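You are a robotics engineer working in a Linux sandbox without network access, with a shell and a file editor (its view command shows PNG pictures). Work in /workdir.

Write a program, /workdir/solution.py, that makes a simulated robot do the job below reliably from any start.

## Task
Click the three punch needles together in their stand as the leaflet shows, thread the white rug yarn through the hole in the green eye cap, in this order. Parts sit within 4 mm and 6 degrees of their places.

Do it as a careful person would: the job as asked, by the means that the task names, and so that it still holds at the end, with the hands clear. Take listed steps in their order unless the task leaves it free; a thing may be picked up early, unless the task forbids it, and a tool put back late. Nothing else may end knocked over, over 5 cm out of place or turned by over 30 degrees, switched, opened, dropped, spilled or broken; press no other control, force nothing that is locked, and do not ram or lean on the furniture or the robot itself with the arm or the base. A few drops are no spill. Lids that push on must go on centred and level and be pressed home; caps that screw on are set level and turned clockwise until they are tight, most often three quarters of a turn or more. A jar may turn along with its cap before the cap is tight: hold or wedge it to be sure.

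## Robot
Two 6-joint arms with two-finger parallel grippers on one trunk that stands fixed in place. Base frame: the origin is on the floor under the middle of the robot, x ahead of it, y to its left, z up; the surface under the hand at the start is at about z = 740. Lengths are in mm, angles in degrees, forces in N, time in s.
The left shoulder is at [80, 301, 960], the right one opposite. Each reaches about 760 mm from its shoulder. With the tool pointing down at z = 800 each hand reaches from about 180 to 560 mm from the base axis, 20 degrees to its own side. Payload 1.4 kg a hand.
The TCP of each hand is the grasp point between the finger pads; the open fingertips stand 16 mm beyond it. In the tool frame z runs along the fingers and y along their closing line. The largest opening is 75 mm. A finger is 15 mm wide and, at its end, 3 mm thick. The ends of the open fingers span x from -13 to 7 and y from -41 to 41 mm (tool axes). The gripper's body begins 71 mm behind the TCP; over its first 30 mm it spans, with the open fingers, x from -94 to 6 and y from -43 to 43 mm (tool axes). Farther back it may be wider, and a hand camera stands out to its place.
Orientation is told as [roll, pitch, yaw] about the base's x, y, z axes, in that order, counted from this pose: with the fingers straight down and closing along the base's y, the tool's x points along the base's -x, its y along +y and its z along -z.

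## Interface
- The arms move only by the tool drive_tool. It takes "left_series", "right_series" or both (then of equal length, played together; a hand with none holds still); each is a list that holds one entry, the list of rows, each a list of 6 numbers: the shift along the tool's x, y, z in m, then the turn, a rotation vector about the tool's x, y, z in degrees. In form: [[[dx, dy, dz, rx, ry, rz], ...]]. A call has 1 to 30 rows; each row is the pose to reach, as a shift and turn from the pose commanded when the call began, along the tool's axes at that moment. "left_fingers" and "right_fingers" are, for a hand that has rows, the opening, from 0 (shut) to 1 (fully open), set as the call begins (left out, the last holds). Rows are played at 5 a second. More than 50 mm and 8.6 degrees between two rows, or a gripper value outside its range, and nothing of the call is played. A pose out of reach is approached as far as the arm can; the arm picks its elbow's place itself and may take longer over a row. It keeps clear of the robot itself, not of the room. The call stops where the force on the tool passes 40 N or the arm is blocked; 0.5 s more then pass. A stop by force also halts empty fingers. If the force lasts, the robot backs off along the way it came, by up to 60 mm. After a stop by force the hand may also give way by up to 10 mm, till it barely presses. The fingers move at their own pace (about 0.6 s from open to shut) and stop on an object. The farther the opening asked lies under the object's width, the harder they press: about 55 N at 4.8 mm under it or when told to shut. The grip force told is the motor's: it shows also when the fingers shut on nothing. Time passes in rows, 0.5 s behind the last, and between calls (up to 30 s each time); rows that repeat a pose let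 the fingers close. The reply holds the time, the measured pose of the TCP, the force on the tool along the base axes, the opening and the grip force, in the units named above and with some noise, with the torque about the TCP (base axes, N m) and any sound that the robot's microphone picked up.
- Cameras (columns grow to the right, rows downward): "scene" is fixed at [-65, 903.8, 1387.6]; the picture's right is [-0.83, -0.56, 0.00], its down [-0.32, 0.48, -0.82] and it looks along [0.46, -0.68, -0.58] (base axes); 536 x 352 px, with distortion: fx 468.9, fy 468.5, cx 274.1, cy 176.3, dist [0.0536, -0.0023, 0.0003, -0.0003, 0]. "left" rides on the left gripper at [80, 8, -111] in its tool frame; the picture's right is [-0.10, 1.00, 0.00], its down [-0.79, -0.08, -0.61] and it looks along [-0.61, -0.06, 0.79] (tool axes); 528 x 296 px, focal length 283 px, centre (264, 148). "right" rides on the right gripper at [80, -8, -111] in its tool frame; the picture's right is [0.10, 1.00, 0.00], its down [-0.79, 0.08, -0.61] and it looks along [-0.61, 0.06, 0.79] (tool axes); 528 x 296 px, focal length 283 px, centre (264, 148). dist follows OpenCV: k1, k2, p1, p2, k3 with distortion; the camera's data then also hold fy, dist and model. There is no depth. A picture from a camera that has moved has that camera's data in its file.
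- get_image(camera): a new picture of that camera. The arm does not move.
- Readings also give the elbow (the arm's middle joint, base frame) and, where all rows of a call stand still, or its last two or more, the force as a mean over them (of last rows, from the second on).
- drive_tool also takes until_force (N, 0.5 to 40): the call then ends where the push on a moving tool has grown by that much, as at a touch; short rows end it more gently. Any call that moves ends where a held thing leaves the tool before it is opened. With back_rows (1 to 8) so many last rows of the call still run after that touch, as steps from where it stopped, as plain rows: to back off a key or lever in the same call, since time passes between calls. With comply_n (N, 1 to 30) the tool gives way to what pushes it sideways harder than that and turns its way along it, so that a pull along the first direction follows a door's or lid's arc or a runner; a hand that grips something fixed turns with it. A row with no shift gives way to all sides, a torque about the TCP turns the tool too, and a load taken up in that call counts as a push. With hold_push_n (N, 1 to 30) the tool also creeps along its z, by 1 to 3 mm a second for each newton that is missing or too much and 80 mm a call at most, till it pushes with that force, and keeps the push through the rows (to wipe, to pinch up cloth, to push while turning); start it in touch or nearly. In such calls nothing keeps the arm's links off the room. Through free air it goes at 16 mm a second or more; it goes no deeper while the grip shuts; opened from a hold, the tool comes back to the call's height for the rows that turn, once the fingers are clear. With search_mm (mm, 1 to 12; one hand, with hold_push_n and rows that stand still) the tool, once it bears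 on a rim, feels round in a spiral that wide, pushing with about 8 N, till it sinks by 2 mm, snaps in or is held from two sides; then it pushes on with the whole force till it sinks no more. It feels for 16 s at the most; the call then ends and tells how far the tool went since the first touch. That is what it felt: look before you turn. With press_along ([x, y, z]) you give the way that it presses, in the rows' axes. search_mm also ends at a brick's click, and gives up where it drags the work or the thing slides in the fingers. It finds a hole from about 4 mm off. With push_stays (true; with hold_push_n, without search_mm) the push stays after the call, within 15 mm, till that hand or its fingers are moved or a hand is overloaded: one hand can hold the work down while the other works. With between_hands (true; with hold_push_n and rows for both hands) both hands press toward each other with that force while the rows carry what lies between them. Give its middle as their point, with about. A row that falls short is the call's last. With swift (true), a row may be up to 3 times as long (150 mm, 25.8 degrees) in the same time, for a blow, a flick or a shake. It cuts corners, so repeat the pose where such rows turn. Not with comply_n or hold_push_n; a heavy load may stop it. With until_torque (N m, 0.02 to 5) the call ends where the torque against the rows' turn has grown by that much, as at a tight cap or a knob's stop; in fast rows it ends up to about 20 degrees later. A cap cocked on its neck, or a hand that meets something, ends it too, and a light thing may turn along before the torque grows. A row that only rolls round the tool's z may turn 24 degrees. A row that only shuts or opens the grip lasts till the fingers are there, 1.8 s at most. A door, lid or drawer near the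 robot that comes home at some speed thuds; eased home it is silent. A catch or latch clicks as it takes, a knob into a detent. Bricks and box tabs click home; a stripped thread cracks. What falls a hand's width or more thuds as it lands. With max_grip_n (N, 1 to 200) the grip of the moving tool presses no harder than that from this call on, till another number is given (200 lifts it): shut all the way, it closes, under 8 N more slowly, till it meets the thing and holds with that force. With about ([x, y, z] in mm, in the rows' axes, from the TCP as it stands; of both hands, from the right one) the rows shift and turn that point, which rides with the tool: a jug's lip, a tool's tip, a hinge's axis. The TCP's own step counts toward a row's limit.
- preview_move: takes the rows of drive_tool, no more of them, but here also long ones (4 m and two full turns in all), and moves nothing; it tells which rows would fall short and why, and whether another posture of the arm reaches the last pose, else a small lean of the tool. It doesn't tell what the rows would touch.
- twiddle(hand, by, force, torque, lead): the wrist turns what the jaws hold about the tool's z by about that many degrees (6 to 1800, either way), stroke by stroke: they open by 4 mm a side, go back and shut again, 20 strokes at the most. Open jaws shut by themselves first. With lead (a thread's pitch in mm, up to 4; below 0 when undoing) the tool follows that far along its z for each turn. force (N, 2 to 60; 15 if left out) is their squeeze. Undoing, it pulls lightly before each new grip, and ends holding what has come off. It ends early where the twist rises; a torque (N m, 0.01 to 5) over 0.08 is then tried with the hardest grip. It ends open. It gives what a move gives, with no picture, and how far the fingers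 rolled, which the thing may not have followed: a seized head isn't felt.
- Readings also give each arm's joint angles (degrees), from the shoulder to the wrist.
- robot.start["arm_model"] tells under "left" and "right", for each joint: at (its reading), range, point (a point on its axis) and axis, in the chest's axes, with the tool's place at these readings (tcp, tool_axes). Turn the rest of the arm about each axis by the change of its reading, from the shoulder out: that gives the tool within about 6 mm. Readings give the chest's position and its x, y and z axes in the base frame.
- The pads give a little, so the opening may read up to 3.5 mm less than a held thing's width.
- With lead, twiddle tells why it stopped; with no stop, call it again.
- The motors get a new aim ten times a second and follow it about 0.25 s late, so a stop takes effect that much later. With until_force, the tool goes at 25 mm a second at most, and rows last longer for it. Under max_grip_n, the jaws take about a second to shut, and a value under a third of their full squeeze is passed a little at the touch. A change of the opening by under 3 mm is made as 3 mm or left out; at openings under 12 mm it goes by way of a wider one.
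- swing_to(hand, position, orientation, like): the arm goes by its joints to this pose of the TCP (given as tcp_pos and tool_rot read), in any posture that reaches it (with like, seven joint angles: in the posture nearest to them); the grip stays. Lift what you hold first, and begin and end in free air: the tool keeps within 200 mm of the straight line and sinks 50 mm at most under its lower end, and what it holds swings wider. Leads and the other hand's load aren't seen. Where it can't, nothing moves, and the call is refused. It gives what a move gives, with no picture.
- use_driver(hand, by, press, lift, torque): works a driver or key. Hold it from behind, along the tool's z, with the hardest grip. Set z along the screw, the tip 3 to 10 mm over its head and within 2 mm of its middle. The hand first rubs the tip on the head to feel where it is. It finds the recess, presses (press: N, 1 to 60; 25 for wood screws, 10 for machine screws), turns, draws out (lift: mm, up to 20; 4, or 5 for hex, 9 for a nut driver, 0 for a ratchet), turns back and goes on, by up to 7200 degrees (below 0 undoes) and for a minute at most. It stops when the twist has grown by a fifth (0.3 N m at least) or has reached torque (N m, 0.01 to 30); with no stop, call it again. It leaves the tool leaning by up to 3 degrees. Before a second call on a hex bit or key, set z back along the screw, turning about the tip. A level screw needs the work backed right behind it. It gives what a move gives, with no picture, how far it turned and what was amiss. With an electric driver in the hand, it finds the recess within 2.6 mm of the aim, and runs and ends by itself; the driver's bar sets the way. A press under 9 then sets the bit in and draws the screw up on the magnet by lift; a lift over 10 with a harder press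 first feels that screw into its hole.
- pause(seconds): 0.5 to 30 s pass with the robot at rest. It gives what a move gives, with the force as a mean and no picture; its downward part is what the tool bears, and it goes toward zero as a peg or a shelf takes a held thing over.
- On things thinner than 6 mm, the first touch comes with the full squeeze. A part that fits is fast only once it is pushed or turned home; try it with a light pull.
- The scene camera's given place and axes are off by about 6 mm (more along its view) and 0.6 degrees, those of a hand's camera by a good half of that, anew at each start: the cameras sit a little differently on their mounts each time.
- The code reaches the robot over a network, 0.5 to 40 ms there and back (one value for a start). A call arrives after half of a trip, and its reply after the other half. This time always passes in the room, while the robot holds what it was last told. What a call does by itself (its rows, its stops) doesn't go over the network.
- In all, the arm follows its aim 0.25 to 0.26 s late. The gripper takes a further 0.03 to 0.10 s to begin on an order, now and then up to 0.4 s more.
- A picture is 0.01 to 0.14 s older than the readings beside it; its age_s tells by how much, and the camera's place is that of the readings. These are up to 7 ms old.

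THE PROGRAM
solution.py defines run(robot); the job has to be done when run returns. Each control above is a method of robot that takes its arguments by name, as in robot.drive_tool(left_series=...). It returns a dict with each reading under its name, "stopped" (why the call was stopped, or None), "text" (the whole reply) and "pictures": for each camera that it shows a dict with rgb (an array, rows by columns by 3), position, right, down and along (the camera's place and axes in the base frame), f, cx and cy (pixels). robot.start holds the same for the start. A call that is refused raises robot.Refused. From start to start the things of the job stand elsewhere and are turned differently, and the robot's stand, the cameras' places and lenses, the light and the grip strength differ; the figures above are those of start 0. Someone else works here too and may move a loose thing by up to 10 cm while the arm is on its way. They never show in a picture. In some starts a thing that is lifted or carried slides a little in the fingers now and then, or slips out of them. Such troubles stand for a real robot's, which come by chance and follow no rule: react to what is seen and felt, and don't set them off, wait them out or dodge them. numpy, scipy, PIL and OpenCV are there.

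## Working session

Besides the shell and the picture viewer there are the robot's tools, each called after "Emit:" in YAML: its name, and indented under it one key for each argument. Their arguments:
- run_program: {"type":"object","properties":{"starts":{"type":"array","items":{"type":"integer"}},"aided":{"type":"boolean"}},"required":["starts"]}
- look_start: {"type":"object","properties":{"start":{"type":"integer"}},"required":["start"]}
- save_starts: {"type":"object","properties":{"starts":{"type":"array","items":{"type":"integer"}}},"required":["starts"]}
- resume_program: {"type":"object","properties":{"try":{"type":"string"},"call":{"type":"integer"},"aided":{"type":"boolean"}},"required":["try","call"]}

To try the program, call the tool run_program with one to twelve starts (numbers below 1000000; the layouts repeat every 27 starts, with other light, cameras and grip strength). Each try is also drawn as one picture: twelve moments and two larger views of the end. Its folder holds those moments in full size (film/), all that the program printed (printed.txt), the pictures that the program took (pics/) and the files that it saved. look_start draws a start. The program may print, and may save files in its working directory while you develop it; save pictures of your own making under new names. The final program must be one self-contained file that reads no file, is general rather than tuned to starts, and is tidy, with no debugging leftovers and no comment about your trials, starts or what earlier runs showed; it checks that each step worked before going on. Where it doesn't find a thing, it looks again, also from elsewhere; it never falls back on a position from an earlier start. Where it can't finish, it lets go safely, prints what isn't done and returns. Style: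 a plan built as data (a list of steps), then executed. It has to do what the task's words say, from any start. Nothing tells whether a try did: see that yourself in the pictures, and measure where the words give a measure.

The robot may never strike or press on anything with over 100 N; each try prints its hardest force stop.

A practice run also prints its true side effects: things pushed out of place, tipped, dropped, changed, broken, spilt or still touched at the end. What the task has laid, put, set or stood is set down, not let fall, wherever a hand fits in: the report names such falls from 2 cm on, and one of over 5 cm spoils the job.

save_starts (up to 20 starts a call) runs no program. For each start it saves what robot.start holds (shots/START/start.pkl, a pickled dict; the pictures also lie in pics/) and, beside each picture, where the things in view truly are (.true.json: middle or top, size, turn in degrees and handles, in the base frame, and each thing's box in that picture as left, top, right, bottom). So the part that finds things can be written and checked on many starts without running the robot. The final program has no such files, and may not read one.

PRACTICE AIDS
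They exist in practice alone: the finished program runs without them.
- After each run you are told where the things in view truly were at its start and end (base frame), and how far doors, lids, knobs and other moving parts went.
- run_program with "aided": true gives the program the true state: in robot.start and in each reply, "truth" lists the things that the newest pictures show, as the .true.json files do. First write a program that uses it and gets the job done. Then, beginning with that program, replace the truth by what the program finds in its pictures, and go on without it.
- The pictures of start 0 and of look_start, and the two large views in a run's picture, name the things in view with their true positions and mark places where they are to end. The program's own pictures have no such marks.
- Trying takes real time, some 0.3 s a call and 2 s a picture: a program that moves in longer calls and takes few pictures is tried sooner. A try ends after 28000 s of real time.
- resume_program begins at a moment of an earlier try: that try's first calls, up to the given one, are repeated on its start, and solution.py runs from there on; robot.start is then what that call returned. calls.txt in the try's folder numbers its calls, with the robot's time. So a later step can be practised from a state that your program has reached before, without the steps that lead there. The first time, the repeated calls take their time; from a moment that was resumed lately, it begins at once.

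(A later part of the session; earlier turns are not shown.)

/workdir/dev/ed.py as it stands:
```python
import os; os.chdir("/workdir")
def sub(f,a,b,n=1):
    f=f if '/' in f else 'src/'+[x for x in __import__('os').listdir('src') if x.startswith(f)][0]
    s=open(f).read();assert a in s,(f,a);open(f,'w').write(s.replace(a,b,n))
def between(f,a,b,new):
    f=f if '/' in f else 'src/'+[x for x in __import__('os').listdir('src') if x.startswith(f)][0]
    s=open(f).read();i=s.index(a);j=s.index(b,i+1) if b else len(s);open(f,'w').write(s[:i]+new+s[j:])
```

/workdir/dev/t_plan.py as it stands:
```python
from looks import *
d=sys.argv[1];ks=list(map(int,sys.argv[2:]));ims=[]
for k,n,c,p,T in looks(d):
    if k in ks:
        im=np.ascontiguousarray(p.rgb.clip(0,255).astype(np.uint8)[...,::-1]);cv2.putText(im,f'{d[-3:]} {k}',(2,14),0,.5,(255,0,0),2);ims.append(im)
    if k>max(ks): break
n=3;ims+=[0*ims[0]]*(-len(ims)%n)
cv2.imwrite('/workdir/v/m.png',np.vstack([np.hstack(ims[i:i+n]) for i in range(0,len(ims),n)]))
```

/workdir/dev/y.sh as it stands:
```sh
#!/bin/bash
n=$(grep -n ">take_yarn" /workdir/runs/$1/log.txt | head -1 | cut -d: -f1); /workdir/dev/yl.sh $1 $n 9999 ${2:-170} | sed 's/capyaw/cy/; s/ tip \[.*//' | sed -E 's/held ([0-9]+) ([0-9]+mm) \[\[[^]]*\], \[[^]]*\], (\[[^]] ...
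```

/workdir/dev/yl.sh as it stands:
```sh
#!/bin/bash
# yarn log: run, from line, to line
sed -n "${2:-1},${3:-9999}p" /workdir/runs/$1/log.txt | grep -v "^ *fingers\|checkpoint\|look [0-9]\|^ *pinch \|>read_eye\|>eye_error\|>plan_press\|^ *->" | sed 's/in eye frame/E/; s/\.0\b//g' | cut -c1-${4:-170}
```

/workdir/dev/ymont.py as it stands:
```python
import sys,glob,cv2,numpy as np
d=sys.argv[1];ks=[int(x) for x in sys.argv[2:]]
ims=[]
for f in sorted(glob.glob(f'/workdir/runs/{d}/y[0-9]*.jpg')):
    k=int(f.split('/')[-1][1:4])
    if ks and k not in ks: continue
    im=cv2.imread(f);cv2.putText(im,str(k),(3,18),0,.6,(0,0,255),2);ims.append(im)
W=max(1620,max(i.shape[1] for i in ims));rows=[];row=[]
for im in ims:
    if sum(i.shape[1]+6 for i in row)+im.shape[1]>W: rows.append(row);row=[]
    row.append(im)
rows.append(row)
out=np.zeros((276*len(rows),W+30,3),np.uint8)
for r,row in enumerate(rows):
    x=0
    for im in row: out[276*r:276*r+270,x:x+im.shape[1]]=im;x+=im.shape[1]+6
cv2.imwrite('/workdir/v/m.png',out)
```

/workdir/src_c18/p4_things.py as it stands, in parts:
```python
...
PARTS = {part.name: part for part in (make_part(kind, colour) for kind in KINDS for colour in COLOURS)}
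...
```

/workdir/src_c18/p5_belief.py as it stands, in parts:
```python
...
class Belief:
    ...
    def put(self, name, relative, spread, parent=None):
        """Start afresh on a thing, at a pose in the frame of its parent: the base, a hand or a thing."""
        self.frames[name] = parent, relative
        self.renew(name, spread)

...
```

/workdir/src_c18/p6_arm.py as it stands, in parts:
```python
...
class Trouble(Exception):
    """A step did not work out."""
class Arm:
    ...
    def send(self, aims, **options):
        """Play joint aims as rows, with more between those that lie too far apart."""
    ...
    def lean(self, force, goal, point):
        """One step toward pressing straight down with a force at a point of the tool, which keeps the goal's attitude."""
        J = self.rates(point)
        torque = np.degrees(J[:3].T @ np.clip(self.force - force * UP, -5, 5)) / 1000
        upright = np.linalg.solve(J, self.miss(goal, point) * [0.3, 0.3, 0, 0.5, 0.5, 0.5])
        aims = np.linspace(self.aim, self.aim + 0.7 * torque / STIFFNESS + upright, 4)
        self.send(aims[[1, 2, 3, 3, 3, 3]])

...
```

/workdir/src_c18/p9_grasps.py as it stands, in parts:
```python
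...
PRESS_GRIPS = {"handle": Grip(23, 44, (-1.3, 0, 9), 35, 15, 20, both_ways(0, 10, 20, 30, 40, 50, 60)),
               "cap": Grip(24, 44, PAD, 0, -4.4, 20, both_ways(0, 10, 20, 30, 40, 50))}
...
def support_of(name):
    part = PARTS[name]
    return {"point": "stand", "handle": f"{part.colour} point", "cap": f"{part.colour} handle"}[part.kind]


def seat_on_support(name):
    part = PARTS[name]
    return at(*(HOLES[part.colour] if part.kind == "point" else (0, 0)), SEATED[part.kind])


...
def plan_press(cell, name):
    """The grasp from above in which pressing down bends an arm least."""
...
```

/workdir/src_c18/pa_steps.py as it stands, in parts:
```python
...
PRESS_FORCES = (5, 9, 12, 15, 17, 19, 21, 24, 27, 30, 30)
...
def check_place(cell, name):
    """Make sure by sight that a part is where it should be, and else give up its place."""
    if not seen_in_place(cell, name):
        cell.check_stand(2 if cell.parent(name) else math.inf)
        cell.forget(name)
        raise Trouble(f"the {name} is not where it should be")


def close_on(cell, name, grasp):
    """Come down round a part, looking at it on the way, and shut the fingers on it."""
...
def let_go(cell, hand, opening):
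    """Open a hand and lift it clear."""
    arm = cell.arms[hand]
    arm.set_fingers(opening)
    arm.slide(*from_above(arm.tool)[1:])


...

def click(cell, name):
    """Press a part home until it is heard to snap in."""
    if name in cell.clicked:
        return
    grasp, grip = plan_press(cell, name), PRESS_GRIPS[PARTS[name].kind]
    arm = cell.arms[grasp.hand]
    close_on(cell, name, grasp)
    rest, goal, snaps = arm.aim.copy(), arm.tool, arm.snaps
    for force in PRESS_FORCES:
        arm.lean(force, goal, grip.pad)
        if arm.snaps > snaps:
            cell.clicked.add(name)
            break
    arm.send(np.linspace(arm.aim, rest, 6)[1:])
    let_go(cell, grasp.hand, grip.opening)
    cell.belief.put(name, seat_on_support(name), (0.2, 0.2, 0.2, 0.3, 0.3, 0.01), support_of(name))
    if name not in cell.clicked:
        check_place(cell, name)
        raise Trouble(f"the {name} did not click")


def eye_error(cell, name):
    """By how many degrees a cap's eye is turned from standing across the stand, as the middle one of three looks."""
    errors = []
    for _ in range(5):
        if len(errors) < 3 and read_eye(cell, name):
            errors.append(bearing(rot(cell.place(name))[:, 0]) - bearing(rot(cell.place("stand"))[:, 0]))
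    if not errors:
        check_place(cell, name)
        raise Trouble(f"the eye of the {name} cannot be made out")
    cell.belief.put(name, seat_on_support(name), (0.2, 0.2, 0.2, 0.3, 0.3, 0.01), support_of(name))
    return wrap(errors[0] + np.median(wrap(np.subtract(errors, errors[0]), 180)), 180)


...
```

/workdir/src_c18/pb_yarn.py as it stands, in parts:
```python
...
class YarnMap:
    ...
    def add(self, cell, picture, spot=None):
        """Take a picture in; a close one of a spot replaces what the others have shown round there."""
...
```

```bash
cd /workdir; python3 - <<'E'
import sys
sys.path.insert(0,'/workdir/dev')
from ed import *
between('pa','def click(cell, name):','def eye_error','''def press(arm, point):
    """Press ever harder, until something snaps in or the arm gives up; tells whether it has snapped."""
    rest, goal, snaps = arm.aim.copy(), arm.tool, arm.snaps
    with suppress(Trouble):
        for force in PRESS_FORCES:
            if arm.snaps == snaps:
                arm.lean(force, goal, point)
        arm.send(np.linspace(arm.aim, rest, 6)[1:])
    return arm.snaps > snaps


def click(cell, name):
    """Press a part home until it is heard to snap in."""
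    if name in cell.clicked:
        return
    grasp, grip = plan_press(cell, name), PRESS_GRIPS[PARTS[name].kind]
    close_on(cell, name, grasp)
    if press(cell.arms[grasp.hand], grip.pad):
        cell.clicked.add(name)
    let_go(cell, grasp.hand, grip.opening)
    cell.belief.put(name, seat_on_support(name), (0.2, 0.2, 0.2, 0.3, 0.3, 0.01), support_of(name))
    if name not in cell.clicked:
        check_place(cell, name)
        raise Trouble(f"the {name} did not click")


''')
E
cat src/p0*; dev/y.sh 044_start188 150 | grep -v "run_up\|run_on" | head -150
```

```text
"""Click three punch needles together in their stand and thread the green one."""

import itertools
import math
from contextlib import contextmanager
from dataclasses import dataclass, replace

import cv2
import numpy as np
from scipy import ndimage
from scipy.linalg import block_diag
from scipy.sparse.csgraph import dijkstra
from scipy.spatial import ConvexHull
from scipy.spatial.transform import Rotation
>take_yarn [call 756]
   feed left 0.16 ('out', 7)
   feed right 0 None
   yarn end [532. -57. 742.] dir -117 len 588
  >pinch_yarn right out52 side1 [ 16. -29.  -1.] s0.34 [call 758]
     held 210 62mm [63.6, -12.8, -18] E [[-399.8, -231.6, -113.3], [-445.4, -190, -113]] cy 83
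     held 212 60mm [62.2, -11.2, -17.2] E [[-416.3, -238.1, -106.2], [-459.6, -196.8, -105.9]] cy 83
  >lay_yarn [call 782]
   yarn end [343. -50. 742.] dir -152 len 159
  >pinch_yarn left out38 side1 [-0. -0.  0.] s1.00 [call 792]
     held 217 38mm [41.2, 14.3, 14] E [[-440.8, -59.7, -109.6], [-457.9, -26.6, -109.6]] cy 83
     held 219 36mm [40.2, 12, 14] E [[-449.6, -72, -98.2], [-467.5, -41.3, -98.3]] cy 83
>feed_yarn [call 820]
   feed left 0.18 ('out', 7)
   held 224 34mm [39.7, 2, 10.4] E [[-56.3, 3.3, 3.3], [-23.4, 8.7, 3.8]] cy 83
  >enter_eye [call 830]
     held 228 32mm [37.5, 6.9, 10.6] E [[-39.6, -4.9, 1.9], [-7.9, -4.8, 1.4]] cy 83
     held 232 34mm [39.5, 6.6, 12] E [[-38.8, 1.2, 0.7], [-5.4, 2.1, -1.6]] cy 83
     held 236 34mm [35.9, 7.6, 22.4] E [[-40.3, -0.2, 4.8], [-11.5, -1.1, -8.1]] cy 83
     held 240 32mm [37.2, 7.4, 14] E [[-35.4, 2.2, 15.2], [-4.3, 1.9, 11.4]] cy 83
   held 245 36mm [41, 7.7, 14.6] E [[-53, -1.3, 5], [-18.2, -1.2, 0.2]] cy 83
  >enter_eye [call 880]
     held 249 34mm [39.5, 7.2, 12.4] E [[-42, 2.1, 7.5], [-8.7, 2.5, 3.9]] cy 83
     held 253 36mm [35.9, 9.9, 23.1] E [[-41.2, 0.4, 5.6], [-12.1, -2.6, -8.2]] cy 83
     held 257 34mm [39.3, 7.6, 13.5] E [[-35.9, 5.2, 15.8], [-2.7, 5, 12.4]] cy 83
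     held 261 34mm [39.1, 7, 11.4] E [[-39.7, 1.6, 6.6], [-6.5, 2.1, 4.3]] cy 83
     held 265 36mm [30.3, 17.2, 28.1] E [[-27, -1, 1], [-2.1, -12.6, -16.1]] cy 83
   held 271 38mm [43.3, 6.7, 13.3] E [[-54.4, -1, -1], [-17.6, 1.6, -4.8]] cy 83
  >enter_eye [call 942]
     held 275 34mm [39.4, 7.7, 11.3] E [[-43, -1.1, 5.9], [-9.4, -1.2, 4.6]] cy 83
     held 279 38mm [43.2, 8.9, 12.8] E [[-40.6, 0.5, 4.1], [-3.2, 0.1, 0.9]] cy 83
     held 283 34mm [39.1, 7.7, 10.4] E [[-32.1, 0.5, 3.5], [1.2, 0.4, 2.2]] cy 83
   held 288 34mm [39.9, 6.3, 14.3] E [[-59.1, 0.2, 4.2], [-25.7, 1.5, -1.1]] cy 83
  >enter_eye [call 981]
     held 292 34mm [39.4, -3.9, 10.4] E [[-40.9, -0.2, 6.5], [-9.9, 11, 5.5]] cy 83
     held 296 32mm [38.1, -3.5, 13] E [[-37.3, -12, 2.2], [-7.6, -1.6, -0.2]] cy 83
     held 300 32mm [21.2, 17.5, 23.5] E [[-24.1, -7.8, 0.7], [-7.3, -21.7, -10.7]] cy 83
   held 306 38mm [43.4, -6.6, 13] E [[-49.8, -10.8, 2.8], [-15.7, 4, -0.1]] cy 83
  >enter_eye [call 1019]
     held 310 38mm [43.4, -6.3, 14] E [[-41.5, -15.9, 5], [-7.4, -1.5, 1.1]] cy 83
     held 314 36mm [41.3, -7, 14.3] E [[-28, -12.8, 5.2], [3.9, 1.8, 1.2]] cy 83
  >push_in [call 1038]
     held 318 36mm [41.2, -5.4, 13.8] E [[-6.4, -0.5, 1], [25.5, 13.7, -1.1]] cy 83
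>draw_yarn [call 1046]
  >hand_over [call 1046]
     take right 0 [10.  5.  0.]
    >leave_yarn left [call 1046]
  >hanging_end [call 1049]
     through 322 None cy 83
     through 326 None cy 83
     through 327 None cy 83
     through 331 None cy 83
     through 332 None cy 83
PRINT Could not draw the yarn through the green eye: the yarn is not in the eye
>square_eye green cap [call 1072]
   eye error -0
>take_yarn [call 1078]
   feed left 0.17 ('out', 25)
   feed right 0 None
  >pinch_yarn left out110 side1 [1. 3. 0.] s0.90 [call 1145]
     held 364 58mm [54.3, 29.2, 17.4] E [[-99.1, -69.5, -112.3], [-44.4, -54.3, -112.5]] cy 83
     held 366 52mm [54.5, 15.7, 17.4] E [[-89.1, -79.9, -103.2], [-44.1, -55.1, -103.2]] cy 83
  >lay_yarn [call 1171]
   yarn end [354.  57. 742.] dir -148 len 162
  >pinch_yarn left out38 side1 [ 0. -0.  0.] s1.00 [call 1181]
     held 371 68mm [3.3, 18.6, 14] E [[-331.1, -55.7, -110.4], [-321.8, -39.2, -110.3]] cy 83
     held 373 54mm [54.5, 13.1, 14] E [[-332.5, -67.9, -100.1], [-373.2, -39.8, -99.8]] cy 83
   yarn end [326.  43. 742.] dir -173 len 447
  >pinch_yarn left out42 side1 [ 0. -0. -0.] s0.50 [call 1215]
     held 379 40mm [45.7, -4.7, 14] E [[-360.9, -36.5, -111.2], [-374.3, 0.3, -111]] cy 83
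     held 381 40mm [45.7, -4.8, 14] E [[-374.9, -41.8, -100.1], [-388.6, -5, -100]] cy 83
>feed_yarn [call 1239]
   feed left 0.21 ('out', 1)
   held 386 38mm [42.1, -4.8, 23] E [[-57.9, -11.3, 1.1], [-24.4, 0.3, -8.7]] cy 83
  >enter_eye [call 1249]
     held 390 38mm [40.8, -5.9, 24.5] E [[-39.3, -9.9, 12.2], [-7.4, 2.6, 1]] cy 83
     held 394 36mm [40.5, -6.4, 21.7] E [[-38.2, -11.6, 14.4], [-6.4, 1.1, 6]] cy 83
     held 398 38mm [41.2, -5.7, 25] E [[-38.1, -12.9, 11.1], [-5.7, -0.6, -0.5]] cy 83
     held 402 36mm [39.8, -6.2, 23.2] E [[-26.5, -10.4, 8.8], [4.5, 2.2, -1.8]] cy 83
  >push_in [call 1284]
     held 406 36mm [40.5, -5.5, 21.8] E [[-5.6, 0, 2.1], [26, 12.4, -6.6]] cy 83
>draw_yarn [call 1292]
  >hand_over [call 1292]
     take right 0 [21. 12. -4.]
    >leave_yarn left [call 1292]
  >hanging_end [call 1295]
     through 410 None cy 83
     through 414 None cy 83
     through 415 None cy 83
     through 419 None cy 83
     through 420 None cy 83
PRINT Could not draw the yarn through the green eye: the yarn is not in the eye
>square_eye green cap [call 1318]
   eye error -0
>take_yarn [call 1324]
   feed left 0.17 ('out', 21)
   feed right 0 None
  >pinch_yarn left out52 side1 [ 0. -0. -0.] s1.00 [call 1397]
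     held 453 68mm [53.2, -42.1, 14] E [[-109.4, -97.5, -113.6], [-76.1, -44.4, -113]] cy 83
     held 455 68mm [52, -44.7, 14] E [[-107.8, -110.5, -103], [-76.3, -55.2, -102.3]] cy 83
  >lay_yarn [call 1422]
   yarn end [426. 184. 742.] dir 70 len 441
  >pinch_yarn left out38 side1 [-0. -0.  0.] s1.00 [call 1432]
     held 460 38mm [43.7, -5.4, 14] E [[-256.8, -73.4, -112], [-219.6, -76.3, -112.1]] cy 83
     held 462 38mm [43.7, -5.8, 14] E [[-255.8, -58.8, -101.7], [-218.4, -61.2, -101.6]] cy 83
```

```bash
cd /workdir; python3 dev/ymont.py 044_start188 318 322 406 410; dev/y.sh 044_start175 130 | grep -v "run_up\|run_on" | head -150
```

```text
>take_yarn [call 772]
   feed left 0.01 ('out', 82)
   feed right 0.5 ('in', 80)
   yarn end [ 457. -226.  742.] dir -111 len 720
  >pinch_yarn right out38 side1 [ 0.  0. -0.] s1.00 [call 775]
     held 213 34mm [40.1, 2.8, 14] E [[20.3, -367, -110.9], [20.7, -400.5, -110.9]] cy -16 t
     held 215 32mm [38.5, 2.1, 14] E [[35.8, -365.8, -100.5], [36.7, -397.6, -100.6]] cy -16
>feed_yarn [call 797]
   feed right 0.53 ('in', 86)
   held 220 34mm [39.3, 1.2, 19.4] E [[51, -5.3, 0.4], [20.4, 5.9, 4.5]] cy -16
  >enter_eye [call 807]
     held 224 34mm [39.4, 1.8, 18.1] E [[36.8, -12.3, 0.7], [5.9, -1.4, 2.5]] cy -16 ti
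     held 228 34mm [38.2, 0.6, 17.9] E [[24.6, -10.6, -3.1], [-5.2, -0.3, -1.5]] cy -16 t
  >push_in [call 822]
     held 232 34mm [38, -3.7, 19.5] E [[6, -1.8, 2.4], [-24.1, 8.1, -0.5]] cy -16
>draw_yarn [call 831]
  >hand_over [call 831]
     take left 0.99 [-16.   7.   5.]
    >take_end left [call 831]
    >leave_yarn right [call 838]
     pull left 87 [-68. -35. -63.]
    >leave_yarn left [call 845]
  >hanging_end [call 849]
     through 238 None cy -16
     through 242 None cy -16
     through 243 None cy -16
     through 247 None cy -16
     through 248 None cy -16
PRINT Could not draw the yarn through the green eye: the yarn is not in the eye
>square_eye green cap [call 882]
   eye error 1
>take_yarn [call 889]
   feed left 0 ('out', 85)
   feed right 0.52 ('in', 87)
  >pinch_yarn left out75 side-1 [ 22. -31.   0.] s0.19 [call 966]
     held 280 18mm [26.1, 0.7, 1.8] E [[65.2, -47.9, -117.8], [47.3, -50.1, -117.7]] cy 
     held 282 62mm [63.5, 1.5, -20.4] E [[61.7, -65, -111.3], [0.9, -73.4, -110.5]] cy 
  >lay_yarn [call 1000]
   yarn end [602. 318. 742.] dir -18 len 33
  >pinch_yarn left out23 side-1 [  5. -16.   1.] s0.63 [call 1008]
     held 286 66mm [63.3, -32.1, -2.9] E [[-52, 157.7, -113.8], [-99, 115.7, -112.5]] capy
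     held 288 64mm [62.9, -25.4, -2.7] E [[-52.5, 140.5, -106], [-100.4, 105.4, -104.3]] cap
  >lay_yarn [call 1033]
   yarn end [ 379. -342.  742.] dir -176 len 57
  >pinch_yarn right out38 side1 [0. 0. 0.] s0.50 [call 1113]
     held 317 0mm [6.8, -0, 14] E [[15.2, -523.3, -112.3], [15.2, -523.3, -112.3]] cy -16 tip 
     held 319 0mm [6.8, -0, 14] E [[20.7, -538.6, -104.3], [20.7, -538.6, -104.3]] cy -16 tip 
   yarn end [ 303. -373.  742.] dir -40 len 42
  >pinch_yarn right out28 side1 [-0. -0.  0.] s1.00 [call 1143]
     held 323 0mm [6.8, -0, 14] E [[-98, -597.4, -108.9], [-98, -597.4, -108.9]] cy -16
     held 325 0mm [6.8, -0, 14] E [[-83.7, -603.7, -99.9], [-83.7, -603.7, -99.9]] cy -16 tip 
PRINT Could not take the end of the yarn: the end of the yarn cannot be taken
>square_eye green cap [call 1177]
   eye error 1
>take_yarn [call 1185]
   feed left 0.01 ('out', 84)
   feed right 0.48 ('in', 84)
  >pinch_yarn left out52 side1 [ 0. -0.  0.] s1.00 [call 1277]
     held 363 38mm [42.8, 9.6, 14] E [[-79.7, -225, -113.4], [-92.6, -260.1, -113.2]] cy -16
     held 365 38mm [42.1, 12.1, 14] E [[-63.5, -226.9, -101.7], [-78.9, -260.9, -101.5]] cy 
  >lay_yarn [call 1303]
   yarn end [423.  68. 742.] dir 129 len 231
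  >pinch_yarn right out35 side1 [21.  8. -0.] s0.54 [call 1316]
     held 370 30mm [33.3, 5.6, 19.5] E [[-75.4, -150, -108.9], [-92.9, -125.6, -108.8]] capy
     held 372 30mm [33.3, 5.6, 19.5] E [[-85.5, -163.5, -101.7], [-102.9, -139.2, -101.7]] c
>feed_yarn [call 1344]
   feed right 0.17 ('out', 73)
   held 377 32mm [33.2, 6.7, 21.5] E [[-47.5, 1.7, 1.8], [-17.5, 0.9, -1.6]] cy -16 tip
  >enter_eye [call 1353]
     held 381 32mm [33.9, 6.2, 19.6] E [[-33.6, -1.1, 6], [-3.2, -3.6, 2.9]] cy -16 tip 
     held 385 32mm [34.2, 6.5, 19.1] E [[-34.5, 1.3, 5.9], [-3.9, -1.8, 2.7]] cy -16 tip
     held 389 30mm [32.3, 6.7, 18] E [[-25.1, 3.9, 2.2], [3.6, 0.1, -1.1]] cy -16
  >push_in [call 1383]
     held 393 32mm [33.9, 6.7, 19.7] E [[-3.2, 1, -0.1], [26.9, -3.7, -3.1]] cy -16
>draw_yarn [call 1393]
  >hand_over [call 1393]
     take left 0.36 [22. -5. -1.]
    >take_end left [call 1393]
    >leave_yarn right [call 1407]
     pull left 87 [ 72. -38. -63.]
    >leave_yarn left [call 1413]
  >hanging_end [call 1417]
     through 399 [(66, [26, -7, -51]), (70, [-4, -32, -36])] cy -25
```

View /workdir/v/m.png

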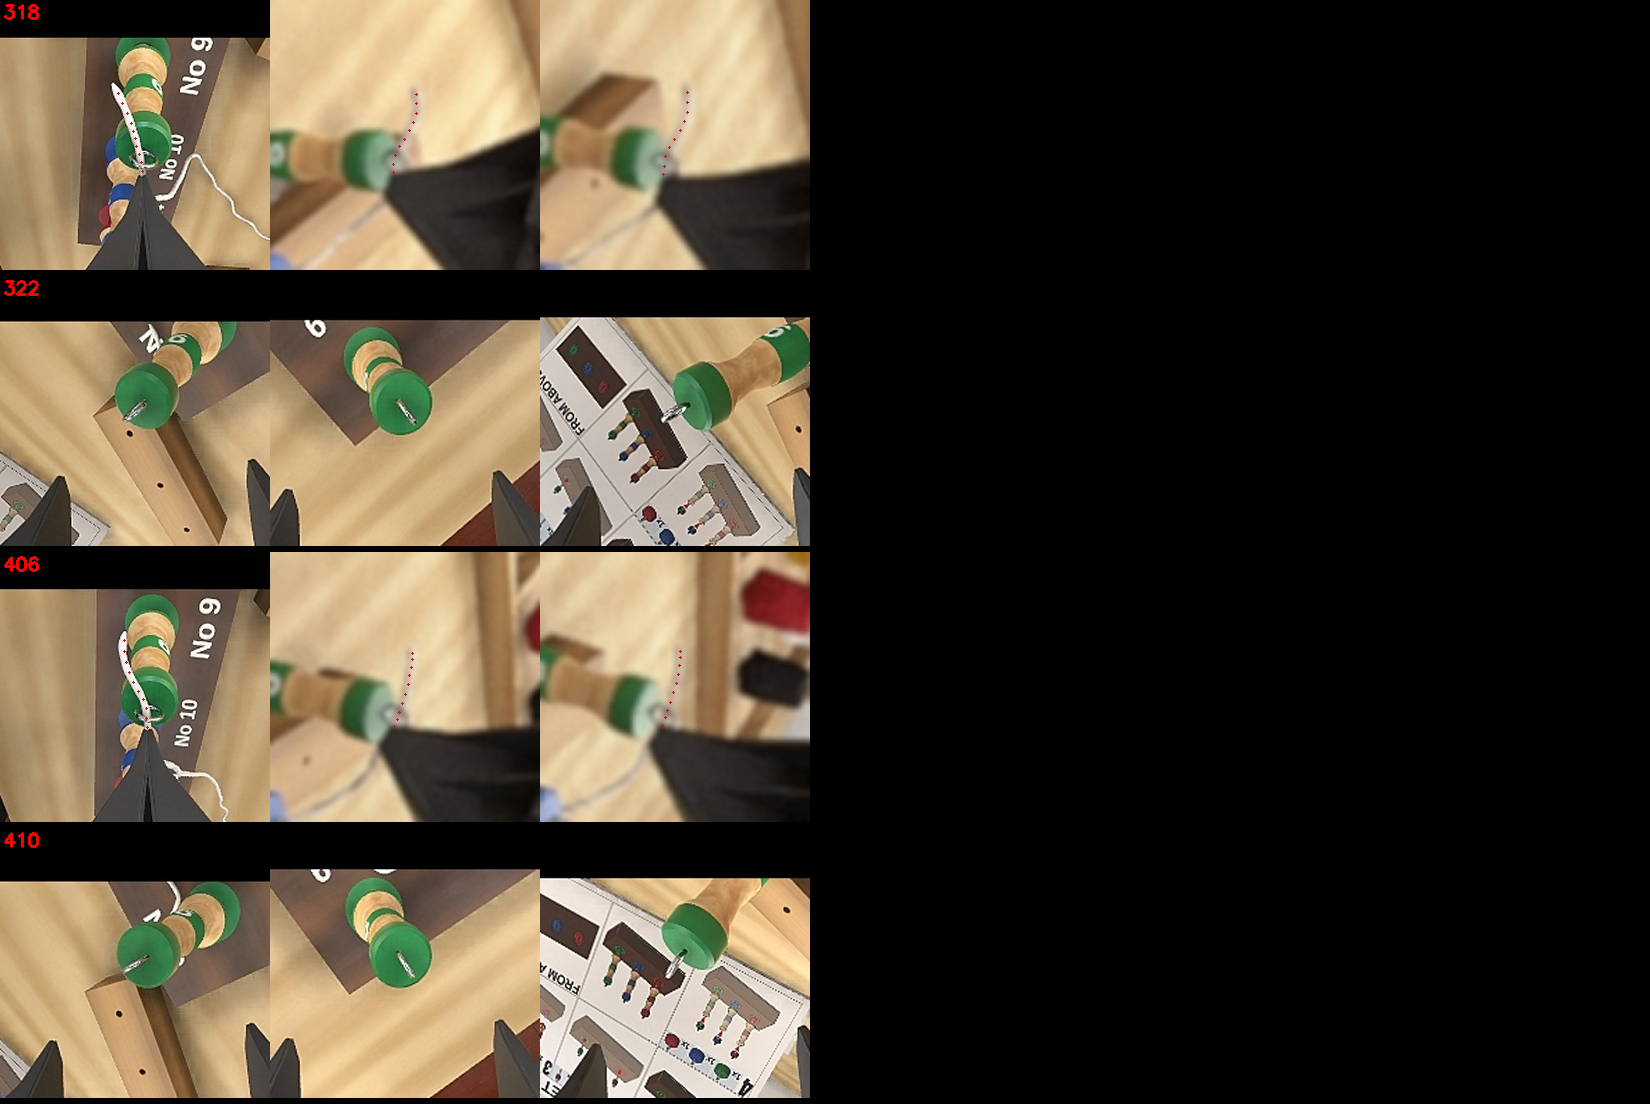

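```bash
cd /workdir; export OMP_NUM_THREADS=1 OPENBLAS_NUM_THREADS=1; sed -i 's/^from contextlib import contextmanager/from contextlib import contextmanager, suppress/' src/p0_head.py; python3 build.py; cat dev/ck.py; ls -d runs/*_start26 runs/*_start53 runs/*_start80 runs/*_start107 runs/*_start134 runs/*_start161 2>/dev/null; grep -h "take \(left\|right\) " runs/04[0-4]_*/log.txt | awk '{print $3}' | sort -n | tr '\n' ' '; grep -l "take \(left\|right\) 0 " runs/0[34]*/log.txt; cd dev; python3 t_plan.py 044_start175 232 233 234 235
```

```text
from looks import *
import glob,plot,os
def ck(d,n=None):
    fs=sorted(glob.glob(f'/workdir/runs/{d}/ck_*.pkl'));f=fs[0] if n is None else [x for x in fs if int(x[-8:-4])<=n][-1]
    return Un(open(f,'rb')).load()[1]
def plan_image(cell,pics,s=None):
    for p in pics: cell.situate(p)
    tot=w=0
    for p in pics:
        im,k=in_plan(p,p.rgb,TABLE+5);k=k**3;tot=tot+im*k[...,None];w=w+k[...,None]
    im=cv2.resize((tot/(w+1e-9)).clip(0,255).astype(np.uint8)[...,::-1],None,fx=1.5,fy=1.5)
    px=lambda P:np.round(((np.asarray(P)[...,:2]-PLAN_CORNER)/PLAN_STEP+.5)*1.5).astype(np.int32)
    for n,shapes in list(cell.furniture.items())+[('stand',[cell.shape('stand')])]:
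        for b in shapes:
            if isinstance(b,Box): cv2.polylines(im,[cv2.convexHull(px(carry(b.place,np.array(list(itertools.product((-.5,.5),repeat=3)))*b.size)))],True,{'leaflet':(255,0,0),'skein':(0,0,255),'point block':(0,160,0),'handle rest':(255,0,255)}.get(n,(0,255,255)),1)
    for n in cell.known():
        if n in PARTS: cv2.circle(im,tuple(px(pos(cell.place(n)))),9,(0,0,0),1)
    if cell.yarn is not None: cv2.polylines(im,[px(cell.yarn)],False,(0,0,255),1);cv2.circle(im,tuple(px(cell.yarn[0])),4,(255,0,0),1)
    im=np.ascontiguousarray(np.rot90(im[:,::1][::-1],1)[:, :])
    if s is not None: cv2.putText(im,str(s),(5,20),0,.7,(0,0,255),2)
    return im
def draw_boxes(cell,p,names=None,scale=1.5):
    im=cv2.resize(p.rgb.clip(0,255).astype(np.uint8)[...,::-1],None,fx=scale,fy=scale,interpolation=cv2.INTER_CUBIC)
    C=np.array(list(itertools.product((-.5,.5),repeat=3)))
    for n,shapes in cell.furniture.items():
        if names and n not in names: continue
        for b in shapes:
            if not isinstance(b,Box): continue
            for a,c in itertools.combinations(C,2):
                if np.abs(a-c).sum()==1:
                    P=carry(b.place,np.linspace(a,c,80)*b.size);P=P[p.local(P)[:,2]>20]
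                    for u in p.project(P): cv2.circle(im,tuple(int(x) for x in np.round(np.clip((u+.5)*scale-.5,-9999,9999))),1,{'leaflet':(255,0,0),'skein':(0,0,255),'point block':(0,160,0),'handle rest':(255,0,255)}.get(n,(0,255,255)),-1)
    return im
def edge_crop(cell,p,n,half=40,scale=4):
    T=cell.belief.place(n,p.postures);o=OTHER[p.camera]
    sh=[THINGS[x].shape(cell.belief.place(x,p.postures)) for x in cell.known() if x!=n]+cell.screens()+arm_shapes(o,p.postures[o],cell.arms[o].tool,cell.arms[o].gap)
    s=cell.sight(p,n,cell.belief.doubts(p,[n])[n],sh);T=p.place@s.relative;th=cell.thing(n)
    E=th.trace(p,T,2,sh);c=carry(T,th.middles().mean(0));u=np.round(p.project(c)).astype(int);im=crop(p,c,half,scale)
    px=lambda v:tuple(int(x) for x in np.round((v-u+half+.5)*scale-.5))
    own=[] if th.stages is None else [Lathe(T,th.stages+[.4,-.4,-.8])]
    for d in th.drums:
        P=carry(T,d.outline(carry(inverse(T),pos(p.place)))[0]);P=P[p.shows(P,3)];P=P[~hidden_by(sh+own,pos(p.place),P)]
        for v in p.project(P): cv2.circle(im,px(v),1,(0,0,255),-1)
    for v,m in zip(p.project(carry(T,E.points)),E.misses(T)): cv2.circle(im,px(v),1,(0,255,0) if abs(m)<1.1 else (0,255,255),-1)
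    cv2.putText(im,f'{s.hits}/{s.looked}',(3,14),0,.5,(255,255,255),1);return im
runs/035_start26
runs/037_start26
runs/040_start107
runs/041_start134
runs/042_start134
0.0 0.0 0.0 0.0 0.0 0.0 0.0 0.0 0.0 0.0 0.0 0.0 0.0 0.01 0.05 0.06 0.13 0.18 0.19 0.21 0.25 0.26 0.26 0.3 0.35 0.36 0.36 0.41 0.41 0.42 0.42 0.46 0.52 0.53 0.53 0.57 0.6 0.61 0.63 0.65 0.65 0.75 0.78 0.79 0.81 0.81 0.81 0.82 0.82 0.89 0.9 0.93 0.93 0.93 0.94 0.94 0.95 0.96 0.96 0.97 0.98 0.98 0.98 0.98 0.98 0.98 0.98 0.99 0.99 0.99 0.99 0.99 0.99 0.99 0.99 0.99 0.99 0.99 0.99 0.99 0.99 0.99 0.99 0.99 1.0 1.0 1.0 1.0 1.0 1.0 1.0 1.0 1.0 1.0 1.0 1.0 1.0 1.0 1.0 1.0 1.0 1.0 
```

View /workdir/v/m.png

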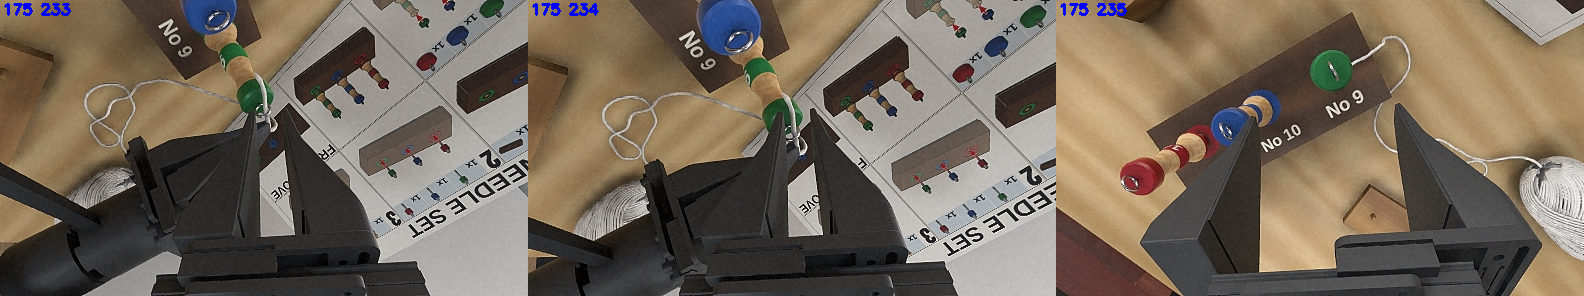

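```bash
cd /workdir; export OMP_NUM_THREADS=1 OPENBLAS_NUM_THREADS=1; for f in $(grep -l "take \(left\|right\) 0\.0[0-3]\? " runs/0[34]*/log.txt); do r=$(basename $(dirname $f)); s=${r##*start}; echo "$r layout $((s%27)): $(grep -h 'take \(left\|right\) \|through [0-9]\|  feed [lr]\|pull [lr]' $f | sed 's/ cy.*//; s/ capy.*//; s/^ *//' | cut -c1-28 | tr '\n' '|' | cut -c1-700)"; done
```

```text
037_start26 layout 26: feed left 0.63 ('out', 7)|feed right 0 None|feed left 0.61 ('out', 6)|feed right 0 None|feed left 0.61 ('out', 3)|feed right 0 None|feed left 0.4 ('out', 3)|feed left 0.27 ('out', 32)|feed left 0.6 ('out', 7)|feed right 0 None|feed left 0.53 ('out', 5)|feed right 0 None|feed left 0.56 ('out', 24)|feed right 0 None|feed left 0.37 ('in', 52)|feed left 0.11 ('in', 66)|feed left 0.63 ('out', 4)|feed right 0 None|feed left 0.56 ('out', 23)|feed right 0 None|feed left 0.57 ('out', 15)|feed right 0 None|feed left 0.62 ('out', 43)|feed left 0.15 ('in', 17)|feed left 0.54 ('out', 4)|feed right 0 None|feed left 0.52 ('out', 27)|feed right 0 None|feed left 0.55 ('out', 50)|feed left 0.57 ('out', 5)|fee
038_start47 layout 20: feed left 0.53 ('in', 49)|feed right 0.15 ('out', 81)|feed left 0.53 ('in', 57)|feed right 0.14 ('out', 81)|feed left 0.47 ('in', 61)|through 225 [(14, [-6.0, -3.|take left 0.81 [-3. -2.  6.]|take right 0.02 [-5. -3.  9.|pull left 50 [-57.  -7.   8.|through 231 None|through 234 None|through 235 None|through 239 None|through 240 None|through 268 [(14, [-5.0, -2.|take left 0.55 [-3. -1.  6.]|take right 0.0 [-2. -1.  4.]|pull left 50 [-54.   4.   2.|through 274 [(38, [-34.0, -4|take left 1.0 [-19.  -1.  -2|take right 0.61 [-26.  -1.  |pull left 26 [-44.  -3. -10.|through 280 [(36, [-31.0, 9.|take left 0.99 [-21.   7.   |take right 0.41 [-17.   5.  |pull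 left 28 [-49.   4.  -5.|through 286 [(36,
040_start107 layout 26: feed left 0.32 ('out', 9)|feed right 0 None|feed left 0.32 ('out', 8)|feed right 0 None|feed left 0.28 ('out', 20)|feed right 0 None|feed left 0.23 ('out', 16)|feed left 0.37 ('out', 11)|take right 0.0 [12.  1. -4.]|through 239 [(28, [23.0, 1.0|take left 0.99 [14.  2.  9.]|take right 0.0 [6. 1. 2.]|pull left 87 [ 96. -15. -30.|through 245 [(70, [21.0, 8.0|through 258 [(70, [11.0, 17.|
041_start121 layout 13: feed left 0.0 ('out', 85)|feed right 0.5 ('in', 84)|feed right 0.46 ('in', 76)|feed right 0.56 ('in', 83)|feed right 0.11 ('in', 85)|feed right 0.3 ('out', 85)|take left 0.0 [ 18.  -8. -11|through 231 [(70, [-3.0, -2.|through 244 [(40, [7.0, -33.|through 248 [(38, [7.0, -33.|take left 0.98 [  3. -23.  -|take right 0.96 [  3. -23.  |pull left 77 [ 97.   6. -24.|through 254 [(70, [22.0, -2.|through 273 [(70, [21.0, -1.|
041_start133 layout 25: feed left 0.88 ('in', 30)|feed right 0.72 ('in', 85)|feed left 0.66 ('in', 30)|feed right 0.78 ('in', 86)|feed left 0.48 ('in', 61)|feed right 0.85 ('in', 87)|feed left 0.19 ('in', 58)|feed left 0.03 ('in', 17)|feed left 0.1 ('out', 37)|feed left 0.17 ('in', 21)|feed left 0.24 ('in', 24)|take right 0.06 [-27.   6.  |through 292 None|through 296 None|through 297 None|through 301 None|through 302 None|feed left 0.48 ('in', 57)|feed right 0.68 ('in', 88)|feed left 0.48 ('in', 21)|feed left 0.01 ('out', 23)|feed left 0.31 ('in', 34)|feed left 0.04 ('in', 18)|feed left 0.1 ('in', 27)|feed left 0.12 ('in', 37)|feed left 0.64 ('in', 60)|feed right 0.99 ('in', 76)|feed left 0.73 ('in', 64)|feed righ
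041_start134 layout 26: feed left 0.31 ('out', 14)|feed right 0 None|feed left 0.33 ('out', 4)|feed right 0 None|feed left 0.26 ('in', 7)|feed left 0.38 ('out', 33)|feed left 0.22 ('out', 20)|take right 0.0 [24.  9.  3.]|through 240 [(26, [18.0, 7.0|take left 1.0 [9. 5. 8.]|take right 0.0 [12.  6. 10.]|pull left 89 [ 93.   6. -34.|through 246 [(70, [20.0, 5.0|through 264 [(70, [12.0, 19.|
042_start122 layout 14: feed left 0.16 ('in', 77)|feed right 0.18 ('out', 76)|feed right 0.13 ('out', 72)|feed right 0.12 ('out', 82)|feed right 0.13 ('out', 91)|take left 0.01 [ 26.  -6. -1|through 151 [(30, [23.0, -15|take left 0.96 [13. -9.  9.]|take right 0.93 [13. -9.  9.|pull left 85 [99. 18. -6.]|through 157 [(70, [25.0, -5.|through 164 [(70, [28.0, -5.|
043_start135 layout 0: feed left 0.3 ('in', 42)|feed right 0.67 ('out', 86)|feed right 0.39 ('out', 94)|take left 0.99 [17. -3. -2.]|pull left 83 [ 41.  -3. -83.|through 209 None|through 213 None|through 214 None|through 218 [(14, [-0.0, 1.0|take left 0.0 [ 0. -1.  6.]|take right 0.0 [-0.  0.  7.]|through 225 None|through 229 None|through 230 None|through 234 None|through 235 None|feed left 0.33 ('out', 11)|feed right 0.66 ('out', 83)|feed left 0.39 ('out', 19)|feed right 0.68 ('out', 86)|feed left 0.3 ('in', 44)|feed right 0.79 ('out', 89)|feed left 0.39 ('out', 25)|feed right 0.6 ('out', 90)|feed left 0.42 ('out', 7)|feed right 0.58 ('out', 84)|feed left 0.22 ('in', 5)|feed right 0.57 ('out', 83)|feed right 0.64
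044_start163 layout 1: feed left 0.27 ('in', 53)|feed right 0.34 ('in', 88)|feed right 0.35 ('out', 74)|take left 0.0 [ 7. -1. -3.]|through 244 [(26, [11.0, -19|take left 0.63 [  8. -14.   |take right 0.53 [  8. -14.  |pull left 104 [ 64. -33. -82|through 250 [(70, [19.0, 21.|through 263 [(66, [20.0, 19.|
044_start188 layout 26: feed left 0.16 ('out', 7)|feed right 0 None|feed left 0.18 ('out', 14)|feed right 0 None|feed left 0.18 ('out', 7)|take right 0.0 [10.  5.  0.]|through 322 None|through 326 None|through 327 None|through 331 None|through 332 None|feed left 0.17 ('out', 25)|feed right 0 None|feed left 0.17 ('out', 3)|feed right 0 None|feed left 0.21 ('out', 1)|take right 0.0 [21. 12. -4.]|through 410 None|through 414 None|through 415 None|through 419 None|through 420 None|feed left 0.17 ('out', 21)|feed right 0 None|feed left 0.17 ('out', 9)|feed right 0 None|
```

```bash
cd /workdir; cat src/p9* | head -120; cat src/p2*
```

```text
# ---------------------------------------------------------------- choosing how to take a part

FINGER_TIP = np.array([[5.6, 0, 15], [-8.1, 0, 15]])
CLEAR, HOVER = 22.0, 50.0  # so far up the fingers are off a lying part, and so far they wait over it
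ROLLS = np.arange(0.0, 360, 10)
SHOVE, RUN_UP = 36.0, 12.0  # how far a thing may be pushed, and from how far the fingers set out to it


@dataclass
class Grip:
    """How a kind of part is held."""
    width: float
    opening: float
    pad: tuple  # where its axis crosses the finger pads, in the tool frame
    middle: float  # the place on its axis that is held
    floor: float  # the fingertips stay above this place on its axis
    depth: float  # and reach at most so far past the axis when it lies on the table
    pitches: tuple  # angles between the fingers and its downward axis
    ahead: float = 0.0  # leaning fingers reach so much farther past its axis
    skew: float = 0.0  # degrees by which the fingers stand askew to it as it lies
    liking: float = 1.0
    spare: bool = False  # it serves only to move a lying part to a better place


PAD = (-1.3, 0, 10)
GRIPS = {"point": Grip(15.5, 34, (-1.3, 0, 10.5), 0, -5, 6.1, both_ways(0, 15, 30, 45, 50, 55, 60, 65, 75, 90)),
         "handle": Grip(19.6, 44, (-1.5, 0, 8), 1.5, -30, 9, both_ways(0, 30, 52, 60, 70, 80, 90)),
         "cap": Grip(24, 44, PAD, 0, -4.4, 20, both_ways(0, 10, 20, 30, 40, 50), ahead=3)}
PRESS_GRIPS = {"handle": Grip(23, 44, (-1.3, 0, 9), 35, 15, 20, both_ways(0, 10, 20, 30, 40, 50, 60)),
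               "cap": Grip(24, 44, PAD, 0, -4.4, 20, both_ways(0, 10, 20, 30, 40, 50))}
SPARE_GRIPS = {
    kind: sorted((Grip(width, (width + 8) / math.cos(math.radians(skew)) + abs(skew) / 3.3, PAD, middle, -99, depth,
                       both_ways(43, 49, 56, 65, 77, 90, 103, 115, 124, 131, 137),
                       skew=skew, liking=liking * min(1, depth / 6) / (1 + abs(skew) / 40), spare=True)
                  for (width, middle, liking), depth, skew in itertools.product(places, depths, both_ways(0, 15, 30, 45))),
                 key=lambda grip: -grip.liking)
    for kind, places, depths in (("point", [(15.5, 0, 0.5), (3, -21, 0.4)], (6, 4, 3)),
                                 ("handle", [(19.6, 1.5, 0.5), (17, -17, 0.45), (17, 20, 0.45)], (8, 5, 3.3)), ("cap", [], ()))}
SEATED = {"point": 7, "handle": 52, "cap": 44.5}  # height of a part's origin over that of what it sits on


def hold_for(grip, pitch):
    """A part's pose in the tool frame when it is held at a pitch."""
    R = about(1, 180 + pitch)
    corners, past = FINGER_TIP - grip.pad, R[:, 0] * np.sign(R[2, 0])
    along = max(grip.middle, grip.floor - (corners @ R[:, 2]).min())
    back = max(0, (corners @ past).max() - grip.depth) * (abs(pitch) > 42) - grip.ahead * min(1, abs(pitch) / 30)
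    return pose(R, grip.pad - along * R[:, 2] + back * past)


def as_gripped(place, grip, roll):
    """The place that a part takes up in fingers that stand at a roll round it."""
    pivot = at(*carry(place, grip.middle * UP))
    return rolled(rolled(pivot, grip.skew) @ inverse(pivot) @ place, roll)


def support_of(name):
    part = PARTS[name]
    return {"point": "stand", "handle": f"{part.colour} point", "cap": f"{part.colour} handle"}[part.kind]


def seat_on_support(name):
    part = PARTS[name]
    return at(*(HOLES[part.colour] if part.kind == "point" else (0, 0)), SEATED[part.kind])


def seat_of(cell, name):
    """Where a part belongs, going by what is in place already."""
    support = support_of(name)
    placed = support == "stand" or support in cell.known() and cell.parent(support) == support_of(support)
    return (cell.place(support) if placed else seat_of(cell, support)) @ seat_on_support(name)


def ease(cell, hand, stations, opening, loose, firm=()):
    """From 0 (impossible) to 1, how easily a tool passes through each series of poses (station, series, 4, 4).

    It may come close to the firm shapes, whose places are well known, and keeps farther off the loose ones.
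    """
    if not stations.size:
        return np.zeros(0)
    q = cell.arms[hand].joints_for(stations)
    score = np.clip(joint_room(q).min(0) / 16 - 0.1, 0, 1) * (np.abs(np.diff(q, axis=0)).max((0, 2), initial=0) < 30)
    for bump in cell.arms[hand].bumps:
        offsets = offset_of(bump, stations)
        score /= 1 + 9 * ((norm(offsets[..., :3]) < 35) & (norm(offsets[..., 3:]) < 22)).any(0)
    balls = gripper_balls(hand, opening)
    wanted = np.concatenate([np.clip(2.4 - 0.08 * balls[:, 2], 1.2, 10), np.full(12, 20)])
    for postures in q:
        if (live := score > 0).any():
            rooms = cell.rooms(hand, postures[live], firm, balls, 21) / wanted
            score[live] = np.minimum(score[live], 1.4 * rooms.min(-1) - 0.4)
        if (live := score > 0).any():
            rooms = clearance(*cell.arm_balls(hand, postures[live], balls), loose, 26) / (wanted + 5)
            score[live] = np.minimum(score[live], rooms.min(-1) + 0.1)
    return np.maximum(score, 0)


def raised(tools, height):
    """Tool poses on the way up from others, which begins square to the closing line of the fingers."""
    jaws = rot(tools)[..., 1]
    return shifted(tools, min(height, CLEAR) * unit(UP - jaws * jaws[..., 2:]) + max(height - CLEAR, 0) * UP)


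def from_above(tools):
    return np.array([raised(tools, height) for height in (0, CLEAR, HOVER)])


@dataclass
class Grasp:
    hand: str
    grip: Grip
    pitch: float
    roll: float  # of the hand round the part's axis
    score: float


def seat_options(cell, hand, name, hold):
    """The ease of seating a held part at each roll."""
    tools = rolled(seat_of(cell, name), ROLLS) @ inverse(hold)
    return ease(cell, hand, from_above(tools), GRIPS[PARTS[name].kind].opening,
# ---------------------------------------------------------------- clearance

@dataclass
class Box:
    place: np.ndarray
    size: np.ndarray

    def distance(self, points):
        d = np.abs((points - pos(self.place)) @ rot(self.place)) - np.asarray(self.size) / 2
        return norm(np.maximum(d, 0)) + np.minimum(d.max(-1), 0)

    def bounds(self):
        return pos(self.place), norm(np.asarray(self.size)) / 2

    def hides(self, eyes, points):
        """Whether it stands between each of some eyes and each of some points."""
        eyes, points = carry(inverse(self.place), eyes)[:, None], carry(inverse(self.place), points)
        near, far = ((side * self.size - eyes) / (points - eyes + 1e-9) for side in (-0.5, 0.5))
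        return np.minimum(near, far).max(-1) < np.minimum(np.maximum(near, far).min(-1), 1)


@dataclass
class Rod:
    start: np.ndarray
    end: np.ndarray
    radius: float

    def distance(self, points):
        along = self.end - self.start
        t = np.clip((points - self.start) @ along / max(along @ along, 1e-9), 0, 1)
        return norm(points - self.start - t[..., None] * along) - self.radius

    def bounds(self):
        return (self.start + self.end) / 2, norm(self.end - self.start) / 2 + self.radius


@dataclass
class Lathe:
    """A stack of cylinders (low, high, radius) about the z of its place."""
    place: np.ndarray
    stages: np.ndarray

    def distance(self, points):
        local = (points - pos(self.place)) @ rot(self.place)
        low, high, radius = self.stages.T
        out = np.hypot(local[..., :1], local[..., 1:2]) - radius
        along = np.maximum(low - local[..., 2:], local[..., 2:] - high)
        return (np.hypot(np.maximum(out, 0), np.maximum(along, 0)) + np.minimum(np.maximum(out, along), 0)).min(-1)

    def bounds(self):
        return pos(self.place), math.hypot(np.abs(self.stages[:, :2]).max(), self.stages[:, 2].max())


FINGER_SECTIONS = (  # z, least and greatest x, thickness
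    (15.2, -8.3, 5.8, 2.6), (9, -12.5, 6.3, 3.4), (1, -18, 6.8, 4.4), (-7, -23, 7.3, 5.4), (-15, -28, 7.6, 6.5),
    (-26, -36, 7.6, 11.3), (-40, -46, 7.6, 17.3), (-52, -66, 7.6, 22), (-62, -94, 7.6, 23))


def gripper_balls(hand, gap):
    """Balls (x, y, z, radius) that outline the gripper in its tool frame."""
    balls = []
    for z, back, front, thick in FINGER_SECTIONS:
        for x in np.linspace(back, front, 2 + int((front - back) / (10 if z > -20 else 20))):
            balls += [(x, s * (gap / 2 + y), z, 0) for s in (-1, 1) for y in (0, thick)]
    for x, y in itertools.product((-82, -57, -31, -6), (-31, -10, 10, 31)):
        balls += [(x, y, -74, 13), (x, y, -88, 13)]
    balls += [(-44, 0, z, 31) for z in (-115, -145, -175)]
    balls += [(x, 8 * SIDE[hand], -115, 7) for x in (0, 20, 40, 60)]
    balls += [(88, 8 * SIDE[hand], -121, 22)]
    return np.array(balls, float)


def link_balls(hand, q):
    """Centres and radii of balls that outline the arm's links, from the wrist to the shoulder."""
    shoulder, elbow, pitch, wrist, link, _ = arm_chain(hand, q)
    centres = [wrist + spin(link, [x, 0, 0]) for x in (45.0, 75.0)] + [wrist, (wrist + pitch) / 2, pitch]
    centres += [pitch + f * (elbow - pitch) for f in (0.2, 0.4, 0.6, 0.8, 1)]
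    centres += [shoulder + f * (elbow - shoulder) for f in (0.75, 0.5)]
    return np.stack(centres, -2), np.array([42.0, 42, 38, 38, 46, 42, 42, 44, 50, 60, 45, 45])


def arm_shapes(hand, q, tool, gap):
    """An arm as an obstacle to the other one."""
    shoulder, elbow, pitch, wrist, link, _ = arm_chain(hand, q)
    camera = carry(tool, [88, 8 * SIDE[hand], -121])
    return [Rod(shoulder, elbow, 55), Rod(elbow, pitch, 56), Rod(pitch, wrist, 46),
            Rod(wrist, wrist + spin(link, [70.0, 0, 0]), 46), Rod(wrist, carry(tool, [-44, 0, -120]), 33),
            Rod(carry(tool, [-20, 0, -115]), camera, 8), Rod(camera, camera, 22)] + finger_boxes(tool, gap)


def finger_boxes(tool, gap):
    boxes = [Box(tool @ at(-44, 0, -80), np.array([100, max(86, gap + 46), 38]))]
    for (z0, *_), (z1, back, front, thick) in zip(FINGER_SECTIONS, FINGER_SECTIONS[1:]):
        size = np.array([front - back, gap + 2 * thick, z0 - z1])
        boxes.append(Box(tool @ at((back + front) / 2, 0, (z0 + z1) / 2), size))
    return boxes


TRUNK = [Box(at(z=817), np.array([320.0, 870, 66])), Rod(np.array([-45.0, 0, 850]), np.array([-45.0, 0, 1600]), 35),
         *(Rod(arm_base(hand) - 120 * UP, arm_base(hand), 50) for hand in HANDS)]


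def clearance(points, radii, obstacles, reach=60.0):
    """Distance of each ball to the obstacles, up to reach."""
    flat = points.reshape(-1, 3)
    room, sizes = np.full(len(flat), float(reach)), np.resize(radii, len(flat))
    squares = np.sum(flat**2, -1)
    for shape in obstacles:
        centre, size = shape.bounds()
        near = squares - 2 * flat @ centre + centre @ centre < (size + reach + sizes) ** 2
        if near.any():
            room[near] = np.minimum(room[near], shape.distance(flat[near]) - sizes[near])
    return room.reshape(points.shape[:-1])


def body_room(hand, q, balls):
    """How far an arm with these balls at its hand stays from the robot's trunk and both its upper arms."""
    shoulder, elbow, *_, tool = arm_chain(hand, q)
    links, radii = link_balls(hand, q)
    balls = balls[(balls[:, 3] > 0) | (np.arange(len(balls)) % 5 == 0)]
    points, radii = np.concatenate([carry(tool, balls[:, :3]), links[..., :-2, :]], -2), np.append(balls[:, 3], radii[:-2])
    way, along = (points - shoulder[..., None, :])[..., :-6, :], unit(elbow - shoulder)[..., None, :]
    beside = norm(way - np.clip(np.sum(way * along, -1, keepdims=True), 0, UPPER_ARM) * along) - radii[:-6] - 55
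    other = Rod(arm_base(OTHER[hand]), arm_base(OTHER[hand]) + UPPER_ARM * UP, 50)
    return np.minimum(clearance(points, radii, [*TRUNK, other], 45).min(-1), beside.min(-1))
```

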